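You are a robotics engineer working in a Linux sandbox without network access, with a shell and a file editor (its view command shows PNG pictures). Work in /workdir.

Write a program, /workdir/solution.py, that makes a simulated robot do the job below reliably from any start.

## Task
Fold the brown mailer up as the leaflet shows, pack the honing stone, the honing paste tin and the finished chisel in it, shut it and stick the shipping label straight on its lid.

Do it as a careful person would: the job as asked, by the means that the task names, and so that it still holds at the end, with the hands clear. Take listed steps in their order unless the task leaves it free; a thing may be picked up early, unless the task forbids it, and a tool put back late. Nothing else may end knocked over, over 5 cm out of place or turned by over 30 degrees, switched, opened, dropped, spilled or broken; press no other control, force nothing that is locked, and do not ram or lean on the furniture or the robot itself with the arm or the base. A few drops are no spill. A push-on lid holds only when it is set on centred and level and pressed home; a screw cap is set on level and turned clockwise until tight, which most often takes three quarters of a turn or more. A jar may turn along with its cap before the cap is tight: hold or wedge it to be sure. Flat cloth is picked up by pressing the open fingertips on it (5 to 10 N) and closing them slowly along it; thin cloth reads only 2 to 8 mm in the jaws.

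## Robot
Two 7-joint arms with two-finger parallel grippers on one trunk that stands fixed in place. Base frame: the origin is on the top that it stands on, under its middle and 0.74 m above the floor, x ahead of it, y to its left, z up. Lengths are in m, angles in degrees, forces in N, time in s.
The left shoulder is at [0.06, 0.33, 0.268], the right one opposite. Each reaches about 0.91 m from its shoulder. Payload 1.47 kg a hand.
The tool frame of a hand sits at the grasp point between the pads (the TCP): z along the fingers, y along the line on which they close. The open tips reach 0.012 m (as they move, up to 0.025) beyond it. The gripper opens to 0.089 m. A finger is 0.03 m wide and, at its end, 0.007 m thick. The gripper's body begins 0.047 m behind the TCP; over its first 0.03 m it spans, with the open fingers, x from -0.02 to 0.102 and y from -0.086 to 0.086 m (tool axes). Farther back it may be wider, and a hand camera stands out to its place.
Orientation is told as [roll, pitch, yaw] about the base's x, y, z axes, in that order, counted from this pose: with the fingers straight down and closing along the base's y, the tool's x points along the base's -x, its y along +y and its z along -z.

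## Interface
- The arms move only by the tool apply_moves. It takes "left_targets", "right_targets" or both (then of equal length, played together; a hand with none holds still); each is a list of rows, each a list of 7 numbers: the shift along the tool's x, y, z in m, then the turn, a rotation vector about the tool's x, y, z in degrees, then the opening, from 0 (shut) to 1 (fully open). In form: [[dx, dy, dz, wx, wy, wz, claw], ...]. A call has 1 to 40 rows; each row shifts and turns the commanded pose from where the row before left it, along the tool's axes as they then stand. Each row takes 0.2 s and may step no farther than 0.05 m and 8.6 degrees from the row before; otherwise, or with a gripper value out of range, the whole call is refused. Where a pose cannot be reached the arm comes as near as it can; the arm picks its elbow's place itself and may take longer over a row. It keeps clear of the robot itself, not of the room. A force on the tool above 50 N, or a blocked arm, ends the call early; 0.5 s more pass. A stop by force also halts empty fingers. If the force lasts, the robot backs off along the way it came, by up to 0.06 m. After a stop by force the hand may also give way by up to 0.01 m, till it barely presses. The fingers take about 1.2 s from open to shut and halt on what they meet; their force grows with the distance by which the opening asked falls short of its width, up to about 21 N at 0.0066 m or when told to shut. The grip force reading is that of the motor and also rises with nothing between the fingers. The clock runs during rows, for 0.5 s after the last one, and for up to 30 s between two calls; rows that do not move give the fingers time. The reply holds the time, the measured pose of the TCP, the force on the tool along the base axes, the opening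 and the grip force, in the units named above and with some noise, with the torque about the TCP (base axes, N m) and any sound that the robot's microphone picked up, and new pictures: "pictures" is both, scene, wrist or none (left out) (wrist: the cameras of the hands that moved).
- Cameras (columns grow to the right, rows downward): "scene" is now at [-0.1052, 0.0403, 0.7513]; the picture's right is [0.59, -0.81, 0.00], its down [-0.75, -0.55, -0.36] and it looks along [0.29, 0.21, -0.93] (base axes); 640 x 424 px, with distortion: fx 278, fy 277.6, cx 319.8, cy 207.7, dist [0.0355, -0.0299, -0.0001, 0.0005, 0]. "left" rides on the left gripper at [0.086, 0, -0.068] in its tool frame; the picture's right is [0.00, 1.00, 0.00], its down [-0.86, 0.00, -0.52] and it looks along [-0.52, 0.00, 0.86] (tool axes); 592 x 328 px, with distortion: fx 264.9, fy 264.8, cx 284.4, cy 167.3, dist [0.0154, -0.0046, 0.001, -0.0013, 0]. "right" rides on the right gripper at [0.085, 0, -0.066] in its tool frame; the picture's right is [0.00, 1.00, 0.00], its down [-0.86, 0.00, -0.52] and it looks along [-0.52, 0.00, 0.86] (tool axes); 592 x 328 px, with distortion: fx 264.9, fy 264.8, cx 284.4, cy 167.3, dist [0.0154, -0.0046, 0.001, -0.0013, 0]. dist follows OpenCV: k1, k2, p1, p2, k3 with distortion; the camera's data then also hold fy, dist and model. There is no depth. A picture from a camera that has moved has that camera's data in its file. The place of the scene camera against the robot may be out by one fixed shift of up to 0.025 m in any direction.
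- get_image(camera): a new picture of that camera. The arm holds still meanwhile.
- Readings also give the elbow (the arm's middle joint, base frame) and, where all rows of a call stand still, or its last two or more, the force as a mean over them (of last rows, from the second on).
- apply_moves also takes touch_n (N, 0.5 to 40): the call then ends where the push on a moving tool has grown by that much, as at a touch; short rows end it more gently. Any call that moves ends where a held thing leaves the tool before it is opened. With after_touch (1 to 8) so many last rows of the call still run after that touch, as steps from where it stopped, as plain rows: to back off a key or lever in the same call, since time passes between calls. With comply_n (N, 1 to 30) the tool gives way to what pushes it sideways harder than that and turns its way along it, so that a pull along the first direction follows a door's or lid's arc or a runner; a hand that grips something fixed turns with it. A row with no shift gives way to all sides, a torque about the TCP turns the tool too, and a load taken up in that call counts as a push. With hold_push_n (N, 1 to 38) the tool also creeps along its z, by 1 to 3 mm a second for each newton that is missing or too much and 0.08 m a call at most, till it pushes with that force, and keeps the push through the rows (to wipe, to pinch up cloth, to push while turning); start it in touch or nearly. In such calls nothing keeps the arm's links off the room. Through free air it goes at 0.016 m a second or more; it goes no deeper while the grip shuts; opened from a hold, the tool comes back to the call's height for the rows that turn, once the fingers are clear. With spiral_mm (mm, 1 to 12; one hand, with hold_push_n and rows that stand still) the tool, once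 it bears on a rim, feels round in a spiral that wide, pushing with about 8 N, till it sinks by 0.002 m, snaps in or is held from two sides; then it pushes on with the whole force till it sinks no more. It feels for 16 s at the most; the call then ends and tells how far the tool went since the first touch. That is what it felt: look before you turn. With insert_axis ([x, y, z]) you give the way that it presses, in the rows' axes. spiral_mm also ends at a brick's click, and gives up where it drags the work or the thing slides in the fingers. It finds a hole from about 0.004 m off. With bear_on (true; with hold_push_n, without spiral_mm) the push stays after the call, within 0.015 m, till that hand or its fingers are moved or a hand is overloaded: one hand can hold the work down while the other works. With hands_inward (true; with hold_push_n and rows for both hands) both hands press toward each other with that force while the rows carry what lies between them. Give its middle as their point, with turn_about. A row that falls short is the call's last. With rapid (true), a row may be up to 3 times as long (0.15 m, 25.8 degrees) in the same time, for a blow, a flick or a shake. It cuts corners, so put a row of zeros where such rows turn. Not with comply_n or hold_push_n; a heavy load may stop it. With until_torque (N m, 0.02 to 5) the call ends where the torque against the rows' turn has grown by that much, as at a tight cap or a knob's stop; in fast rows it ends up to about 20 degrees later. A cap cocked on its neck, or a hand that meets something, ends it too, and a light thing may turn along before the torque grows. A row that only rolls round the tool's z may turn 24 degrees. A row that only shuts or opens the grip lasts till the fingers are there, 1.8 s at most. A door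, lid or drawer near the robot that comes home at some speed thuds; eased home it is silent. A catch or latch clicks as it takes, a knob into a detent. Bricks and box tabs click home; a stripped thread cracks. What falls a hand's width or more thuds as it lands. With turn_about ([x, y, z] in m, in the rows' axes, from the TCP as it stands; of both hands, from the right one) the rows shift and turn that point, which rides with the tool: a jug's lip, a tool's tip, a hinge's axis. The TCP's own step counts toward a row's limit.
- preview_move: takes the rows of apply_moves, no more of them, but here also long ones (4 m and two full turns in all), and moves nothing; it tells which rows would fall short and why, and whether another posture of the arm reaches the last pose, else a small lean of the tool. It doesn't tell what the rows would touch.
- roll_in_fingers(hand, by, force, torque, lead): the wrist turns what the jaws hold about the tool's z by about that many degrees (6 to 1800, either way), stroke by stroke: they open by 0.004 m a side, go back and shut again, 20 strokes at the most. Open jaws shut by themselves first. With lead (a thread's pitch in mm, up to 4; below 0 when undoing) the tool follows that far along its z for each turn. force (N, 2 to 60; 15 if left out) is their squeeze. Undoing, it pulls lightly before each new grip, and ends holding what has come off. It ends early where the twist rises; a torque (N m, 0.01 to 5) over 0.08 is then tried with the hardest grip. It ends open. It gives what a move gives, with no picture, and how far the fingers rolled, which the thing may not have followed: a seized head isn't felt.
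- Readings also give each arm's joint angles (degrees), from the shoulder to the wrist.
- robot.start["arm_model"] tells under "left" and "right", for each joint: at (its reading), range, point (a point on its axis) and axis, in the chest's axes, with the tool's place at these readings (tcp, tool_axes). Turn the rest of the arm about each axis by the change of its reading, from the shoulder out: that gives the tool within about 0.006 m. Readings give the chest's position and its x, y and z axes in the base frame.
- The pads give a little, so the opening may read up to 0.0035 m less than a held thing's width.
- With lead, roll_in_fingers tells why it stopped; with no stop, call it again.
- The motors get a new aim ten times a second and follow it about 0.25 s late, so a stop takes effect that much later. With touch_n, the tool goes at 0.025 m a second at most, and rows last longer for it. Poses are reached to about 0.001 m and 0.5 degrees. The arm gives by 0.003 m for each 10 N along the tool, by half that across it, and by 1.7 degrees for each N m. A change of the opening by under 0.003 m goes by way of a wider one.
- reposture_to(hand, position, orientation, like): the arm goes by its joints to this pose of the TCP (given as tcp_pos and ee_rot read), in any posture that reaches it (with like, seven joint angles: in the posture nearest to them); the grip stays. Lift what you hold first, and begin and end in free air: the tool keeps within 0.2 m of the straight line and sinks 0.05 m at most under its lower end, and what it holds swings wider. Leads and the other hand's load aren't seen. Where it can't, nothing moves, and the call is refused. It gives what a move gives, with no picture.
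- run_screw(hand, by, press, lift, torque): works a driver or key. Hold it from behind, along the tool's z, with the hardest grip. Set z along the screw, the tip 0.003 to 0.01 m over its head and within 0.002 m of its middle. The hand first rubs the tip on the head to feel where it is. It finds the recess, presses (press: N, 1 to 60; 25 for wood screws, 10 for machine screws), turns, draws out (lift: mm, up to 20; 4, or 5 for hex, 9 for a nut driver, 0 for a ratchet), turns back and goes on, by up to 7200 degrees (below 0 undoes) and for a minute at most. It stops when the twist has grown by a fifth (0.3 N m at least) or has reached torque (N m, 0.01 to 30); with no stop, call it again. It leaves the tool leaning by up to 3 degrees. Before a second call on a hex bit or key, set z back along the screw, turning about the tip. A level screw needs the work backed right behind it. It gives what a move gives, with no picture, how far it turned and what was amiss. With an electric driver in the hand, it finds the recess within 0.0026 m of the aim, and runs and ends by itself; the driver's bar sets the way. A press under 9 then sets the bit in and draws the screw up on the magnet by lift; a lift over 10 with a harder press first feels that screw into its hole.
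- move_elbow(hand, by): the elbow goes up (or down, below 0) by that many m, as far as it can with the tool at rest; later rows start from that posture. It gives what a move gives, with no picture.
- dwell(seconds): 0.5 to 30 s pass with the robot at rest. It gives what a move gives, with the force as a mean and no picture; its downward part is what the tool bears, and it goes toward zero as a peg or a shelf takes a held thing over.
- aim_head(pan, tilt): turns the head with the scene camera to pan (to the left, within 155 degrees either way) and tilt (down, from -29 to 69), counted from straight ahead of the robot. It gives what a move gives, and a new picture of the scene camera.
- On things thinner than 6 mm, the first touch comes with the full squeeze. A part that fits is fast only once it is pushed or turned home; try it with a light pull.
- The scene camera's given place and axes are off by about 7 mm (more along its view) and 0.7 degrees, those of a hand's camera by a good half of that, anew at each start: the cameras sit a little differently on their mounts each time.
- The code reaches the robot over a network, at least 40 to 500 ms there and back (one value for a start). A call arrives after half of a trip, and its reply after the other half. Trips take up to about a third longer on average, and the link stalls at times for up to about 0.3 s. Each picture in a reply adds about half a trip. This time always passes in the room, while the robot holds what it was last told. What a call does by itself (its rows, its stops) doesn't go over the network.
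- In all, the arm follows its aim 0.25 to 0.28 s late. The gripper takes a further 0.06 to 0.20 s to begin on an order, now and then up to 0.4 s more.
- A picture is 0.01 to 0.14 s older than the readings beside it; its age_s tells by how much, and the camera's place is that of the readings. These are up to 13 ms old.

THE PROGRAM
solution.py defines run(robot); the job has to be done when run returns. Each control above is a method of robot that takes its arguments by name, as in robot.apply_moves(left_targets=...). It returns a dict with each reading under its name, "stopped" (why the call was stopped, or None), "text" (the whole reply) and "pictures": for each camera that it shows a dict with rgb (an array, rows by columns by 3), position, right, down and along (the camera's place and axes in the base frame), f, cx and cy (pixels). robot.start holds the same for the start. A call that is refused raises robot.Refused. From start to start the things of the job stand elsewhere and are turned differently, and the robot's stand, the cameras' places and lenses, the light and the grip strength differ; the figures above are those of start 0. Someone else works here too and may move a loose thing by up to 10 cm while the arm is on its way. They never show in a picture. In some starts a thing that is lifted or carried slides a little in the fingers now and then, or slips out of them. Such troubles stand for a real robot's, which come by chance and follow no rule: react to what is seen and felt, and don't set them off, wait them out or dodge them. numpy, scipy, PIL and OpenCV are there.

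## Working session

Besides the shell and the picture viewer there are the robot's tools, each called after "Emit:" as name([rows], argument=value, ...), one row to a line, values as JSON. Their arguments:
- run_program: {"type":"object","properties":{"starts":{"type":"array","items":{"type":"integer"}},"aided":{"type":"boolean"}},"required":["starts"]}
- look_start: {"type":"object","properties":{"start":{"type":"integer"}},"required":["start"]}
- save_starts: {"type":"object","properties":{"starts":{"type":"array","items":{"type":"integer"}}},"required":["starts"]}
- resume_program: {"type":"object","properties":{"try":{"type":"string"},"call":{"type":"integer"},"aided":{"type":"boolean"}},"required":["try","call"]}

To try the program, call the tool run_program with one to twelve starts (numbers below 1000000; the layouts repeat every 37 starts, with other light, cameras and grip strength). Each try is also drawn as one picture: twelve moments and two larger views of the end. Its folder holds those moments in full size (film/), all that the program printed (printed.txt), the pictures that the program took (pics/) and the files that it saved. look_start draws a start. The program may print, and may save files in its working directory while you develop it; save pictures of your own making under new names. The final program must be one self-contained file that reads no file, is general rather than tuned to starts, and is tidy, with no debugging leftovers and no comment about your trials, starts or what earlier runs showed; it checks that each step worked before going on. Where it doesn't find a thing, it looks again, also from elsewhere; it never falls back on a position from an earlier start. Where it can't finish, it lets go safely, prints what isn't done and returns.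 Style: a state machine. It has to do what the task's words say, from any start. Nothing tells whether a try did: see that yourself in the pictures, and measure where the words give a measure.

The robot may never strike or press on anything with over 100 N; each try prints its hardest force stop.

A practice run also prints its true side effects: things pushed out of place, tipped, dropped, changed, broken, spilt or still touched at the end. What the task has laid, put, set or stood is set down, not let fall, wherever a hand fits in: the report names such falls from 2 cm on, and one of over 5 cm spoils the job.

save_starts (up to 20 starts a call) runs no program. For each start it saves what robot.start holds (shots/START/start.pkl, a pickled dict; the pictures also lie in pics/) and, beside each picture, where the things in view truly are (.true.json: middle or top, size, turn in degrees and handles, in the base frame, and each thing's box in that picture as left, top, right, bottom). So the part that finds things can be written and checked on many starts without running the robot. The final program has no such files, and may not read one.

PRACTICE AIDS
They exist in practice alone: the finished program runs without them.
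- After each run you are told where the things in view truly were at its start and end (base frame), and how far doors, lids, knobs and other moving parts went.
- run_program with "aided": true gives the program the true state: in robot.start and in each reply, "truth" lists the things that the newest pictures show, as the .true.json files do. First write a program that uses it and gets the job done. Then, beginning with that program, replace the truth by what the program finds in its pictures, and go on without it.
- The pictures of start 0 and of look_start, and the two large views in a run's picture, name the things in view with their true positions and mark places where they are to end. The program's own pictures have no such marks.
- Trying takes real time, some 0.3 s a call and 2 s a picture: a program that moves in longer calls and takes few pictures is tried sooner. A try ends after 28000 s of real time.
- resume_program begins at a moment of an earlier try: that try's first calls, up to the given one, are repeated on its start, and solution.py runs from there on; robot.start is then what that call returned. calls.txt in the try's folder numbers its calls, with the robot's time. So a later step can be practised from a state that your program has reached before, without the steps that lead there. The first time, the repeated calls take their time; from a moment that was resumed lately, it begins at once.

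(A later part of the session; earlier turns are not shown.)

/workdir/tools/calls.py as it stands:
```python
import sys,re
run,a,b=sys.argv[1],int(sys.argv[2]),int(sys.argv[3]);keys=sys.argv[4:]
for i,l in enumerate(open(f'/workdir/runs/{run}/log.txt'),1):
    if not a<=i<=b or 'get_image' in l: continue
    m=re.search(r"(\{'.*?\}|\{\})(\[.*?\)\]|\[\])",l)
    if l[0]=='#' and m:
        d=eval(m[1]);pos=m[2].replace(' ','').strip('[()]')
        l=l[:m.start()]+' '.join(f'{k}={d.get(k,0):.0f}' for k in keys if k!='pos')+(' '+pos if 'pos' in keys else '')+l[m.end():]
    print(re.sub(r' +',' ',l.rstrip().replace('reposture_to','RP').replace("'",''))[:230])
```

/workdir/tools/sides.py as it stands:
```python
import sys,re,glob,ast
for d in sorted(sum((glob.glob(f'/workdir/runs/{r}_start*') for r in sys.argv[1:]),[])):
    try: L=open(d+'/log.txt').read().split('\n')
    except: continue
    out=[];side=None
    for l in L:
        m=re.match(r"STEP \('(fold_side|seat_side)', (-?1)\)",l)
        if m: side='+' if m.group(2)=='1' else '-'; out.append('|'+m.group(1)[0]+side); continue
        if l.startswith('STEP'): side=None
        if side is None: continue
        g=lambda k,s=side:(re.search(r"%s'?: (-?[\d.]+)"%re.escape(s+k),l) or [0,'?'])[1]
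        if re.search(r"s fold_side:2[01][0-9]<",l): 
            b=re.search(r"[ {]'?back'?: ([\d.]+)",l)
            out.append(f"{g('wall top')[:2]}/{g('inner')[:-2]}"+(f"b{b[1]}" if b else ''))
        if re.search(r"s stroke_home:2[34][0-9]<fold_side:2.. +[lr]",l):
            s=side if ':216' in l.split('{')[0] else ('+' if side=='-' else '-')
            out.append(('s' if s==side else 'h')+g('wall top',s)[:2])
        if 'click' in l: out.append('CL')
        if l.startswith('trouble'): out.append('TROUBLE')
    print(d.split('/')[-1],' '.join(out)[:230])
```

```bash
cd /workdir; cat src/k_job.py
```

```text
# ---------------------------------------------------------------- the job

MOST_TRIES = 6                      # at any one step


class Job(Handling, Seeing, Room, Folding, Packing, Labelling):
    """A state machine: what is seen and felt of the mailer and the things decides the next step."""

    def __init__(self, robot):
        self.rig = Rig(robot)
        self.box = self.label = self.feeder = self.taken = self.options = None
        self.latched = set()                # sides whose tabs were heard to click home
        self.table = vec(0.5, -0.8, 0.8)    # its front edge, right end and left end
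        self.items, self.packed = {}, {}    # things on the table; those in the tray, in its frame
        self.tray_seen = self.lid_home = False
        self.busy, self.cameras, self.places, self.zones, self.settled, self.tries = {}, {}, {}, {}, {}, {}
        self.costs = {}  #DEBUG
        self.label_state, self.try_number = "on its feeder", 1

    def begin(self, name):
        pass

    def stages_left(self):
        """The stages from the one that is due on. What is folded tells how far the work has come."""
        folds, stages = self.box.folds, list(STAGES)
        ears = np.array([[folds[name, side] >= EAR_SET for name in ("front ear", "back ear")] for side in SIDES])
        if all(self.is_rolled(side) for side in SIDES):
            done = [True] * 6 + [folds["wing", 1] >= WING_SET, folds["wing", -1] >= WING_SET, folds["tuck"] >= 38]
        elif any(self.is_rolled(side) for side in SIDES):
            done = [True] * 5
        else:
            done = [*(ears.any() | (vec(folds["back"], folds["front"], folds["back"]) > (12, 78, 45))), *ears.all(1)]
        return stages[-1:] if folds["lid"] >= 80 else stages[(done + [False]).index(False):]

    def next_step(self):
        """The step that is due, with its arguments, or None when the job is done."""
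        if not self.places:
            return (self.survey,)
        if self.box.tipped:
            return (self.right_mailer,)
        for name in ITEMS:
            if name not in self.items and name not in self.packed:
                return self.search, name
        folds, stages = self.box.folds, self.stages_left()
        if len(stages) > 1 and not any(self.holds(hand, "side wall") for hand in HANDS):
            name = self.in_the_way(stages)
            if name:
                return self.shift_aside, name
        stage = stages[0]
        if stage == "lift":
            return (self.raise_front_wall if folds["front"] < 35 else self.start_back_wall,)
        if stage in ("front", "back"):
            return (self.crease_front_wall if stage == "front" else self.raise_back_wall,)
        if stage == "sides":
            first = self.places[stage][1]
            return self.fold_side, -first if self.is_rolled(first) else first
        if stage == "tuck":
            return (self.fold_tuck,)
        if stage[0] == "ears":
            return self.fold_ears, stage[1]
        if stage[0] == "wing":
            loose = [side for side in SIDES if side not in self.latched and ("seat_side", side) not in self.tries]
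            return (self.seat_side, loose[0]) if loose else (self.fold_wing, stage[1])
        if self.label_state != "in hand" and not self.is_shut():
            return self.packing_step() if folds["lid"] < 80 else (self.press_lid,)
        step = {"on its feeder": self.take_label, "in hand": self.lay_label, "laid": self.press_label}.get(self.label_state)
        return step and (step,)

    def packing_step(self):
        """The things go in one by one; before the last, and before the lid is shut, room is made where it is needed."""
        left = [name for name in ITEMS if name not in self.packed]
        if left in ([], [CHISEL]) and self.box.folds["lid"] < 10:
            if not self.tray_seen:
                return self.check_tray, *self.packed
            if left and self.packed[STONE].centre[0] > -0.034 and self.tries.get(("push_stone_back",), 0) < 2:
                return (self.push_stone_back,)
            for name, item in self.packed.items():
                if item.points()[:, 0].max() > TUCK_ROOM and self.tries.get(("draw_back", name), 0) < 2:
                    return self.draw_back, name
        return (self.pack, left[0]) if left else (self.shut,)

    def is_shut(self):
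        return self.lid_home and self.box.folds["lid"] >= 80

    def run(self):
        while step := self.next_step():
            name = (step[0].__name__, *step[1:])
            self.try_number = self.tries[name] = self.tries.get(name, 0) + 1
            if self.try_number > MOST_TRIES:
                print("gave up at the step:", *name)
                break
            self.begin(name)
            if trouble := self.attempt(*step):
                self.recover(trouble)
        if self.label_state == "in hand":
            self.attempt(self.return_label)
        self.free_hands()
        for part in self.undone():
            print("not done:", part)

    def attempt(self, action, *arguments):
        """Gives the trouble that ended the action, if there was any."""
        try:
            action(*arguments)
        except (Failed, self.rig.robot.Refused) as trouble:
            print("trouble:", trouble)
            for hand in HANDS:
                self.rig.resync(hand)
            return trouble
        return None

    def free_hands(self):
        """Each hand lets go, the one that holds the work last, and gets out of the way."""
        for hand in list(reversed(self.busy)):
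            if self.busy[hand][0] in ITEMS:
                self.attempt(self.put_back, hand)
            self.attempt(self.let_go, hand)
        for hand in [hand for hand in HANDS if self.attempt(self.stand_by, hand)]:
            self.attempt(self.stand_by, hand)

    def recover(self, trouble):
        self.free_hands()
        if self.places and self.attempt(self.observe, {}):
            self.attempt(self.search_mailer)
        if self.places and isinstance(trouble, NoWay):
            self.change_place()

    def undone(self):
        """What the task asks for and is not so."""
        if not self.places:
            return ["everything"]
        done = {"folding the mailer up": len(self.stages_left()) == 1}
        done |= {"packing the " + name: name in self.packed for name in ITEMS}
        done |= {"shutting the lid": self.is_shut(), "sticking the label on": self.label_state == "pressed",
                 "getting the label straight": self.label_state != "pressed" or abs(self.label[1] - self.box.facing) < 8}
        return [part for part in done if not done[part]]


def run(robot):
    Job(robot).run()
```

```bash
cd /workdir; python tools/calls.py 091_start4453 284 394 back front "+wall top" "-wall top" +inner -inner +outer -outer "+back ear" "-back ear" "+front ear" "-front ear" 2>&1 | grep '^#' | sed -E 's/F=\[[^]]*\]//g; s/[lr]\[[^]]*\]//g' | cut -c1-260 | head -90; grep -m1 '^#256' runs/091_start4453/log.txt
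```

```text
#237 326s swing:172<travel:163 RP   w=2.9   w=0.2 back=89 front=88 +wall top=0 -wall top=0 +inner=0 -inner=0 +outer=0 -outer=0 +back ear=89 -back ear=88 +fro
#238 327s travel:165<go:44   w=0.2 back=89 front=88 +wall top=0 -wall top=0 +inner=0 -inner=0 +outer=0 -outer=0 +back ear=89 -back ear=88 +front ear=87 -front ear=0
#239 331s bend_lid_back:174<fold_side:190   w=2.9   w=0.2 back=89 front=88 +wall top=0 -wall top=0 +inner=0 -inner=0 +outer=0 -outer=0 +back ear=88 -back e
#240 332s withdraw:139<let_go:22   w=0.2 back=89 front=88 +wall top=0 -wall top=0 +inner=0 -inner=0 +outer=0 -outer=0 +back ear=88 -back ear=88 +front ear=87 -front ear=86
#244 334s travel:158<go:44   w=0.2 back=89 front=88 +wall top=0 -wall top=0 +inner=0 -inner=0 +outer=0 -outer=0 +back ear=88 -back ear=0 +front ear=87 -front ear=86
#245 338s swing:172<travel:163 RP   w=0.2 back=89 front=88 +wall top=0 -wall top=0 +inner=0 -inner=0 +outer=0 -outer=0 +back ear=88 -back ear=0 +front ear=87 -front ear=0
#246 339s travel:165<go:44   w=0.2 back=89 front=88 +wall top=0 -wall top=0 +inner=0 -inner=0 +outer=0 -outer=0 +back ear=88 -back ear=0 +front ear=87 -front ear=0
#247 341s fold_side:199<act:112   w=2.9 back=80 front=88 +wall top=0 -wall top=0 +inner=0 -inner=0 +outer=7 -outer=-2 +back ear=81 -back ear=0 +front ear=87 -front ear=0
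#248 342s fold_side:200<act:112   w=3.2   w=0.2 back=80 front=0 +wall top=0 -wall top=3 +inner=0 -inner=2 +outer=7 -outer=4 +back ear=82 -back ear=0 +front
#249 344s fold_side:201<act:112   w=3.2   w=0.2 back=85 front=0 +wall top=0 -wall top=8 +inner=0 -inner=7 +outer=0 -outer=14 +back ear=81 -back ear=0 +fron
#250 346s fold_side:204<act:112   w=26.4 back=84 front=0 +wall top=0 -wall top=13 +inner=0 -inner=11 +outer=0 -outer=90 +back ear=83 -back ear=0 +front ear=87 -front ear=90
#254 355s fold_side:208<act:112   w=33.5 back=0 front=87 +wall top=0 -wall top=62 +inner=0 -inner=94 +outer=0 -outer=90 +back ear=84 -back ear=91 +front ear=87 -front ear=90 stopped in row 2
#255 356s fold_side:208<act:112   w=33.5 back=0 front=87 +wall top=0 -wall top=62 +inner=0 -inner=94 +outer=0 -outer=89 +back ear=84 -back ear=90 +front ear=87 -front ear=90
#256 358s fold_side:211<act:112   w=9.7 back=0 front=87 +wall top=0 -wall top=63 +inner=0 -inner=117 +outer=0 -outer=90 +back ear=84 -back ear=90 +front ear=87 -front ear=90
#257 361s set_grip:132<stroke_home:237   w=12.3 back=0 front=87 +wall top=0 -wall top=60 +inner=0 -inner=117 +outer=0 -outer=90 +back ear=84 -back ear=90 +front ear=87 -front ear=90
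#258 362s stroke_home:238<fold_side:220   w=12.5 back=0 front=87 +wall top=0 -wall top=58 +inner=0 -inner=117 +outer=0 -outer=90 +back ear=83 -back ear=90 +front ear=87 -front ear=90
#259 363s set_grip:132<stroke_home:239   w=3.1   w=9.2 back=0 front=87 +wall top=0 -wall top=60 +inner=0 -inner=120 +outer=0 -outer=90 +back ear=83 -back
#260 366s stroke_home:240<fold_side:220   w=9.2 back=0 front=87 +wall top=0 -wall top=61 +inner=0 -inner=118 +outer=0 -outer=90 +back ear=84 -back ear=90 +front ear=87 -front ear=90
#261 368s set_grip:132<stroke_home:237   w=12.3 back=0 front=87 +wall top=0 -wall top=59 +inner=0 -inner=117 +outer=0 -outer=90 +back ear=84 -back ear=90 +front ear=87 -front ear=90
#262 369s stroke_home:238<fold_side:220   w=12.8 back=0 front=87 +wall top=0 -wall top=58 +inner=0 -inner=118 +outer=0 -outer=90 +back ear=83 -back ear=90 +front ear=87 -front ear=90
#263 370s set_grip:132<stroke_home:239   w=9.1 back=0 front=87 +wall top=0 -wall top=59 +inner=0 -inner=120 +outer=0 -outer=90 +back ear=83 -back ear=90 +front ear=87 -front ear=90
#264 372s stroke_home:240<fold_side:220   w=9.1 back=0 front=88 +wall top=0 -wall top=61 +inner=0 -inner=119 +outer=0 -outer=90 +back ear=84 -back ear=90 +front ear=87 -front ear=90
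#265 374s set_grip:132<stroke_home:237   w=12.4 back=0 front=88 +wall top=0 -wall top=59 +inner=0 -inner=116 +outer=0 -outer=90 +back ear=84 -back ear=90 +front ear=87 -front ear=90
#266 375s stroke_home:238<fold_side:220   w=12.9 back=0 front=88 +wall top=0 -wall top=58 +inner=0 -inner=118 +outer=0 -outer=90 +back ear=83 -back ear=90 +front ear=87 -front ear=90
#267 376s set_grip:132<stroke_home:239   w=9.1 back=0 front=88 +wall top=0 -wall top=59 +inner=0 -inner=120 +outer=0 -outer=90 +back ear=83 -back ear=90 +front ear=87 -front ear=90
#268 379s stroke_home:240<fold_side:220   w=9.1 back=0 front=88 +wall top=0 -wall top=61 +inner=0 -inner=119 +outer=0 -outer=90 +back ear=84 -back ear=90 +front ear=87 -front ear=90
#269 381s set_grip:132<stroke_home:244   w=12.7 back=0 front=88 +wall top=0 -wall top=59 +inner=0 -inner=117 +outer=0 -outer=90 +back ear=83 -back ear=90 +front ear=87 -front ear=90
#270 382s stroke_home:245<fold_side:220   w=12.7 back=0 front=88 +wall top=0 -wall top=58 +inner=0 -inner=118 +outer=0 -outer=90 +back ear=83 -back ear=90 +front ear=87 -front ear=90
#271 383s set_grip:132<stroke_home:246   w=9.0 back=0 front=88 +wall top=0 -wall top=59 +inner=0 -inner=121 +outer=0 -outer=90 +back ear=83 -back ear=90 +front ear=87 -front ear=90
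#272 384s set_grip:132<let_go:20   w=28.7 back=0 front=88 +wall top=0 -wall top=59 +inner=0 -inner=120 +outer=0 -outer=90 +back ear=84 -back ear=90 +front ear=87 -front ear=90
#273 385s withdraw:139<let_go:22   w=28.7 back=82 front=88 +wall top=0 -wall top=59 +inner=0 -inner=120 +outer=0 -outer=90 +back ear=84 -back ear=90 +front ear=87 -front ear=90
#277 387s travel:158<stand_by:36   w=28.7 back=82 front=88 +wall top=0 -wall top=59 +inner=0 -inner=120 +outer=0 -outer=90 +back ear=84 -back ear=90 +front ear=87 -front ear=90
#278 389s swing:172<travel:163 RP   w=28.7 back=82 front=88 +wall top=0 -wall top=59 +inner=0 -inner=120 +outer=0 -outer=90 +back ear=84 -back ear=90 +front ear=87 -front ear=90
#279 391s carry:74<bring:102   w=9.0 back=82 front=88 +wall top=0 -wall top=59 +inner=0 -inner=120 +outer=0 -outer=90 +back ear=84 -back ear=90 +front ear=87 -front ear=90
#283 395s swing:172<travel:163 RP   w=28.7   w=9.0 back=82 front=88 +wall top=0 -wall top=60 +inner=0 -inner=120 +outer=0 -outer=90 +back ear=0 -back e
#284 397s travel:165<go:44   w=0.0 back=82 front=88 +wall top=0 -wall top=60 +inner=0 -inner=120 +outer=0 -outer=90 +back ear=0 -back ear=90 +front ear=87 -front ear=90
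#285 398s fold_side:199<act:112   w=9.0 back=82 front=88 +wall top=0 -wall top=60 +inner=0 -inner=120 +outer=0 -outer=90 +back ear=0 -back ear=90 +front ear=0 -front ear=90
#286 400s fold_side:200<act:112   w=0.0 back=82 front=88 +wall top=0 -wall top=60 +inner=0 -inner=120 +outer=0 -outer=90 +back ear=0 -back ear=90 +front ear=87 -front ear=90
#287 402s fold_side:201<act:112   w=0.0   w=9.0 back=82 front=88 +wall top=6 -wall top=60 +inner=6 -inner=119 +outer=12 -outer=90 +back ear=0 -back ear=9
#288 405s fold_side:204<act:112   w=26.3 back=0 front=88 +wall top=8 -wall top=60 +inner=6 -inner=119 +outer=90 -outer=90 +back ear=90 -back ear=90 +front ear=90 -front ear=90
#292 412s fold_side:208<act:112   w=24.6   w=9.0 back=0 front=88 +wall top=66 -wall top=61 +inner=97 -inner=119 +outer=90 -outer=90 +back ear=0 -back ear
#293 415s fold_side:211<act:112   w=9.2 back=0 front=88 +wall top=64 -wall top=61 +inner=116 -inner=119 +outer=90 -outer=90 +back ear=0 -back ear=90 +front ear=90 -front ear=90
#294 416s set_grip:132<stroke_home:237   w=12.2 back=0 front=88 +wall top=64 -wall top=61 +inner=113 -inner=119 +outer=90 -outer=90 +back ear=0 -back ear=90 +front ear=90 -front ear=90
#295 417s stroke_home:238<fold_side:220   w=12.8 back=0 front=88 +wall top=60 -wall top=61 +inner=115 -inner=118 +outer=90 -outer=90 +back ear=0 -back ear=90 +front ear=90 -front ear=90
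#296 418s set_grip:132<stroke_home:239   w=9.1 back=0 front=88 +wall top=61 -wall top=61 +inner=119 -inner=118 +outer=90 -outer=90 +back ear=0 -back ear=90 +front ear=90 -front ear=90
#297 420s stroke_home:240<fold_side:220   w=9.1   w=9.0 back=0 front=88 +wall top=61 -wall top=61 +inner=118 -inner=119 +outer=90 -outer=90 +back ear=0 -b
#298 422s set_grip:132<stroke_home:237   w=12.6 back=0 front=88 +wall top=61 -wall top=61 +inner=115 -inner=119 +outer=90 -outer=90 +back ear=0 -back ear=90 +front ear=90 -front ear=90
#299 423s stroke_home:238<fold_side:220   w=12.6 back=0 front=88 +wall top=59 -wall top=61 +inner=117 -inner=118 +outer=90 -outer=90 +back ear=0 -back ear=90 +front ear=90 -front ear=90
#300 424s set_grip:132<stroke_home:239   w=9.2 back=0 front=88 +wall top=60 -wall top=61 +inner=120 -inner=118 +outer=90 -outer=90 +back ear=0 -back ear=90 +front ear=90 -front ear=90
#301 426s stroke_home:240<fold_side:220   w=9.2   w=9.0 back=0 front=88 +wall top=61 -wall top=61 +inner=119 -inner=119 +outer=90 -outer=90 +back ear=0 
#302 428s set_grip:132<stroke_home:237   w=12.7 back=0 front=88 +wall top=60 -wall top=61 +inner=115 -inner=119 +outer=90 -outer=90 +back ear=0 -back ear=90 +front ear=90 -front ear=90
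#303 430s stroke_home:238<fold_side:220   w=12.7 back=0 front=88 +wall top=58 -wall top=61 +inner=118 -inner=118 +outer=90 -outer=90 +back ear=0 -back ear=90 +front ear=90 -front ear=90
#304 431s set_grip:132<stroke_home:239   w=9.1 back=0 front=88 +wall top=59 -wall top=61 +inner=120 -inner=118 +outer=90 -outer=90 +back ear=0 -back ear=90 +front ear=90 -front ear=90
#305 433s stroke_home:240<fold_side:220   w=9.1   w=9.0 back=0 front=88 +wall top=60 -wall top=61 +inner=119 -inner=119 +outer=90 -outer=90 +back ear=0 
#306 434s set_grip:132<stroke_home:244   w=12.8 back=0 front=88 +wall top=59 -wall top=61 +inner=115 -inner=119 +outer=90 -outer=90 +back ear=0 -back ear=90 +front ear=90 -front ear=90
#307 435s stroke_home:245<fold_side:220   w=12.4 back=0 front=88 +wall top=59 -wall top=61 +inner=118 -inner=119 +outer=90 -outer=90 +back ear=0 -back ear=90 +front ear=90 -front ear=90
#308 436s set_grip:132<stroke_home:246   w=9.2 back=0 front=88 +wall top=60 -wall top=61 +inner=120 -inner=119 +outer=90 -outer=90 +back ear=0 -back ear=90 +front ear=90 -front ear=90
#312 439s set_grip:132<stroke_home:237   w=12.5 back=83 front=88 +wall top=60 -wall top=59 +inner=120 -inner=118 +outer=90 -outer=90 +back ear=0 -back ear=0 +front ear=90 -front ear=90
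#313 440s stroke_home:238<fold_side:229   w=9.2   w=12.5 back=83 front=88 +wall top=60 -wall top=57 +inner=119 -inner=118 +outer=90 -outer=90 +back ear=0 
#314 442s set_grip:132<stroke_home:239   w=9.5 back=83 front=88 +wall top=60 -wall top=59 +inner=119 -inner=120 +outer=90 -outer=90 +back ear=0 -back ear=0 +front ear=90 -front ear=90
#315 444s stroke_home:240<fold_side:229   w=9.3 back=83 front=88 +wall top=60 -wall top=61 +inner=119 -inner=118 +outer=90 -outer=90 +back ear=0 -back ear=0 +front ear=90 -front ear=90
#316 446s set_grip:132<stroke_home:237   w=12.4 back=83 front=88 +wall top=60 -wall top=60 +inner=119 -inner=116 +outer=90 -outer=90 +back ear=0 -back ear=0 +front ear=90 -front ear=90
#317 447s stroke_home:238<fold_side:229   w=12.4 back=83 front=88 +wall top=61 -wall top=58 +inner=119 -inner=117 +outer=90 -outer=90 +back ear=0 -back ear=0 +front ear=90 -front ear=90
#318 448s set_grip:132<stroke_home:239   w=9.1 back=83 front=88 +wall top=61 -wall top=60 +inner=119 -inner=120 +outer=90 -outer=90 +back ear=0 -back ear=0 +front ear=90 -front ear=90
#319 451s stroke_home:240<fold_side:229   w=9.2   w=9.1 back=83 front=88 +wall top=61 -wall top=61 +inner=119 -inner=118 +outer=90 -outer=90 +back ear=0
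#320 452s set_grip:132<stroke_home:237   w=12.8 back=83 front=88 +wall top=61 -wall top=61 +inner=119 -inner=116 +outer=90 -outer=90 +back ear=0 -back ear=0 +front ear=90 -front ear=90
#321 454s stroke_home:238<fold_side:229   w=12.8 back=83 front=88 +wall top=61 -wall top=59 +inner=119 -inner=117 +outer=90 -outer=90 +back ear=0 -back ear=0 +front ear=90 -front ear=90
#322 455s set_grip:132<stroke_home:239   w=9.2 back=83 front=88 +wall top=61 -wall top=60 +inner=118 -inner=120 +outer=90 -outer=90 +back ear=0 -back ear=0 +front ear=90 -front ear=90
#323 457s stroke_home:240<fold_side:229   w=9.2 back=83 front=88 +wall top=61 -wall top=61 +inner=119 -inner=118 +outer=90 -outer=90 +back ear=0 -back ear=0 +front ear=90 -front ear=90
#324 459s set_grip:132<stroke_home:244   w=12.8 back=83 front=88 +wall top=61 -wall top=61 +inner=119 -inner=116 +outer=90 -outer=90 +back ear=0 -back ear=0 +front ear=90 -front ear=90
#325 460s stroke_home:245<fold_side:229   w=12.2 back=83 front=88 +wall top=61 -wall top=60 +inner=119 -inner=118 +outer=90 -outer=90 +back ear=0 -back ear=0 +front ear=90 -front ear=90
#326 461s set_grip:132<stroke_home:246   w=9.3 back=83 front=88 +wall top=61 -wall top=60 +inner=119 -inner=119 +outer=90 -outer=90 +back ear=0 -back ear=0 +front ear=90 -front ear=90
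#330 464s set_grip:132<let_go:20   w=71.0 back=83 front=88 +wall top=50 -wall top=60 +inner=97 -inner=119 +outer=88 -outer=90 +back ear=0 -back ear=0 +front ear=89 -front ear=90
#331 465s withdraw:139<let_go:22   w=71.0 back=83 front=88 +wall top=36 -wall top=60 +inner=72 -inner=119 +outer=52 -outer=90 +back ear=0 -back ear=0 +front ear=87 -front ear=90
#256 358s fold_side:211<act:112  r[ 395.5 -230.4   38. ] F=[-2.0, 0.2, 5.0] w=9.7 {'-inner': 117.0, '-outer': 90.3, '+back ear': 84.4, '-front ear': 89.8, '-wall top': 62.7, '-back ear': 89.9, '+front ear': 86.9, '+lid wing': 1.3, 'front': 87.4}[([0.379, -0.126, 0.002], 94.0, 0)] 
```

```bash
cd /workdir && python tools/sides.py 091 085 080
```

```text
080_start1111 |f+ 7./5 99/57b87.4 72/108b86.9 s80 CL s83 s83 |f- 7./6 99/55b87.2 71/109b87.2 s78 s83 CL s83
080_start1112 |f+ 8./7b85.2 72/83 69/111 s64 s65 s63 s64 s62 s63 s62 |f- 6./5 92/63b84.7 70/109b84.7 s74 s81 CL s81 h60 h63 h60 h64 h61 h64 h62 |s+ TROUBLE |f+ 39/70 49/92 TROUBLE |f+ 52/64 59/109 TROUBLE |f+ 45/72 38/79 TROUBLE |f+ 45/74 46/70
080_start1116 |f- 6./6b87.7 99/56 72/107b87.3 s78 s80 CL s80 |f+ 7./6 99/54 71/108 s78 s79 CL s79
080_start1118 |f+ 7./6b85.7 98/57b85.8 71/108b85.3 s78 s82 CL s82 |f- 6./6 98/56b85.7 71/108b85.7 s78 s79 CL s79
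080_start1122 |f+ 7./6 99/58 72/107b85.9 s80 CL s81 s81 |f- 6./5 99/55 71/108 s78 s79 CL s79
080_start1123 |f- 6./5 99/58b88.9 73/106b88.5 s80 CL s81 s81 |f+ 7./6 99/54 71/108 s80 CL s81 s81
080_start1124 |f- 6./5b85.7 98/59b85.9 71/109b85.4 s79 CL s81 s81 |f+ 7./6 97/57b85.7 84/81b85.7 s79 s79 s80 CL s80 s81
080_start1125 |f+ 6./5b85.1 96/60 71/108b84.9 s78 s80 CL s80 |f- 6./6 96/57b85.5 71/109b85.5 s77 s82 CL s82
080_start1127 |f+ 7./5 94/62 71/108 s77 s82 CL s82 |f- 7./5 96/56 71/108 s77 s80 CL s80
080_start1130 |f+ 6./5 98/58b85.8 72/108b85.2 s79 CL s80 s81 |f- 7./6 97/56 71/108 s78 s80 CL s80
080_start1131 |f- 7./6b84.3 91/66b84.6 72/108b83.8 s76 s81 CL s81 |f+ 7./6 91/60b84.7 92/64b84.7 71/108b84.7 s76 s80 CL s80
080_start61 |f- 8./7 92/63b84.7 71/109b84.2 s74 s80 CL s80 |f+ 6./6 90/56b84.7 92/62b84.7 71/109b84.7 s75 s82 CL s82
085_start2223 |f+ ?/b87.1 6./6b87.4 7./6 99/56 72/108b87.0 h? h? CL h? |f- ?/b87.3 6./5b87.3 6./6 99/55b87.2 72/107 h81 h81 CL h81
085_start2227 |f+ ?/b87.7 7./6b87.7 7./6 99/57b87.7 72/107b87.3 h? h? CL h? |f- ?/b87.4 6./5b87.4 7./6 99/54b87.4 71/108 h83 h83 CL h83
085_start2230 |f+ ?/b85.4 6./5b85.2 7./6 95/60 71/108b84.9 h? h? CL h? |f- ?/b84.9 5./5b84.9 7./6 95/58 71/108 h80 h80 CL h80
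085_start2236 |f- ?/b87.3 6./6b87.2 7./6b87.2 99/57b87.2 74/106b86.8 h? CL h? h? |f+ ?/b87.1 6./5b87.1 7./6 99/55b87.0 71/108b87.0 h82 h82 CL h82
085_start2239 |f- ?/b88.8 6./6b88.6 7./6b88.7 98/58b88.7 71/108b88.3 h? CL h? h? |f+ ?/b83.8 7./6b83.8 8./7 91/66b84.6 71/108b84.6 h82 h82 CL h82
085_start2242 |f+ ?/b86.5 6./6b86.2 6./5b86.3 99/59b86.4 71/108b86.0 h? CL h? h? |f- ?/b86.0 6./5b86.0 7./6 99/55 72/107 h83 h83 CL h83
085_start2245 |f- ?/b85.9 7./6b86.0 7./6b86.0 99/57 71/108 h? h? CL h? |f+ ?/b85.8 6./5b85.8 6./6 98/57b85.8 92/70b85.8 70/110b85.8 h82 CL h82 h82
085_start2246 |f+ ?/b85.7 6./6b85.9 6./5 98/57b86.0 71/109b85.4 h? CL h? h? |f- ?/b85.6 6./5b85.6 7./6 98/55b85.7 82/84b85.8 h83 h83 CL h83
085_start2247 |f+ ?/b86.1 7./6b86.5 6./5 99/58 72/108b86.3 h? CL h? h? |f- ?/b86.2 6./5b86.2 7./6 99/54 71/108 h81 h81 CL h81
085_start2248 |f+ ?/b86.1 6./5b86.0 6./5b85.9 99/58b86.1 73/107b85.7 h? CL h? h? |f- ?/b85.9 6./5b85.9 7./6 98/59 82/85 h84 h84 h84 h84 h84 CL h84
085_start2254 |f+ ?/b84.9 7./6b85.1 7./6 97/57 71/109b84.9 h? h? CL h? |f- ?/b84.9 6./5b84.9 6./5 94/54 70/109 h80 h80 CL h80
085_start2256 |f+ ?/b84.3 7./6b84.6 7./6b84.6 92/61 72/107b84.5 h? h? CL h? |f- ?/b84.4 6./5b84.4 6./5 93/61 71/108 h80 h80 CL h80
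091_start4441 |f+ ?/b87.7 6./6b87.1 7./6 99/57b87.3 71/108b87.1 h? h? CL h? |f- ?/b87.2 6./5b87.2 7./6 99/56b87.2 71/108b87.2 h83 h83 CL h83
091_start4442 |f+ ?/b85.9 7./6b86.0 7./6b86.0 98/54 74/106b85.8 h? CL h? h? |f- ?/b85.7 6./6b85.7 7./6 98/56 72/108 h81 h81 CL h81
091_start4448 |f+ ?/b86.5 6./6b86.7 7./6b86.5 98/55b86.5 71/108b86.4 h? h? CL h? |f- ?/b86.5 6./6b86.5 7./6 99/55b86.5 71/108b86.5 h81 h81 CL h81
091_start4453 |f- 2./2b80.5 7./6b85.1 12/10b84.4 62/93 62/93 62/117 h? h? h? h? h? h? h? |f+ ?/b82.5 6./5b82.5 7./6 66/97 64/115 h61 h61 h61 h61 h61 h61 h61 h56 h61 h58 h61 h58 h61 h59 |s+ TROUBLE TROUBLE |f- TROUBLE |f- TROUBLE
091_start4455 |f+ ?/b86.1 6./5b86.1 7./5b86.0 99/56 71/108b85.8 h? CL h? h? |f- ?/b85.9 6./5b85.9 7./6 98/56 71/108 h81 h81 CL h81
091_start4458 |f+ ?/b85.5 7./6b85.5 7./6b85.5 98/56 71/108b85.3 h? h? CL h? |f- ?/b85.3 6./5b85.3 7./6 98/56b85.7 71/108b85.7 h81 h81 CL h81
091_start4460 |f+ ?/b87.4 7./6b87.1 7./6 99/56 72/107b86.9 h? CL h? h? |f- ?/b87.1 6./5b87.1 7./6 99/54 71/109 h82 h82 CL h82
091_start4461 |f- ?/b86.1 6./6b85.8 6./6b85.7 98/57b86.0 71/108b85.8 h? CL h? h? |f+ ?/b85.8 6./6b85.8 8./6 98/45 98/53 71/108 h83 CL h82 h82
091_start4464 |f- ?/b86.8 7./6b87.1 7./6 99/57 73/107b86.8 h? CL h? h? |f+ ?/b86.9 6./5b86.9 7./6 98/61b86.9 71/108b86.9 h82 CL h82 h82
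091_start4466 |f+ ?/b85.6 7./6b85.1 6./5 97/59b85.7 73/106b84.9 h? h? CL h? |f- ?/b85.3 6./5b85.3 7./6 97/56b85.6 71/108 h82 h82 CL h82
091_start4473 |f+ ?/b87.7 6./6b87.3 6./5 99/57b87.4 72/108b87.3 h? CL h? h? h? |f- ?/b87.2 6./5b87.2 7./6 99/54 71/108 h83 h83 CL h83
091_start4476 |f+ ?/b87.7 6./6b87.4 6./6b87.4 99/56 72/107b87.0 h? CL h? h? |f- ?/b87.1 6./5b87.1 7./6 99/54 71/108 h82 h82 CL h82
```

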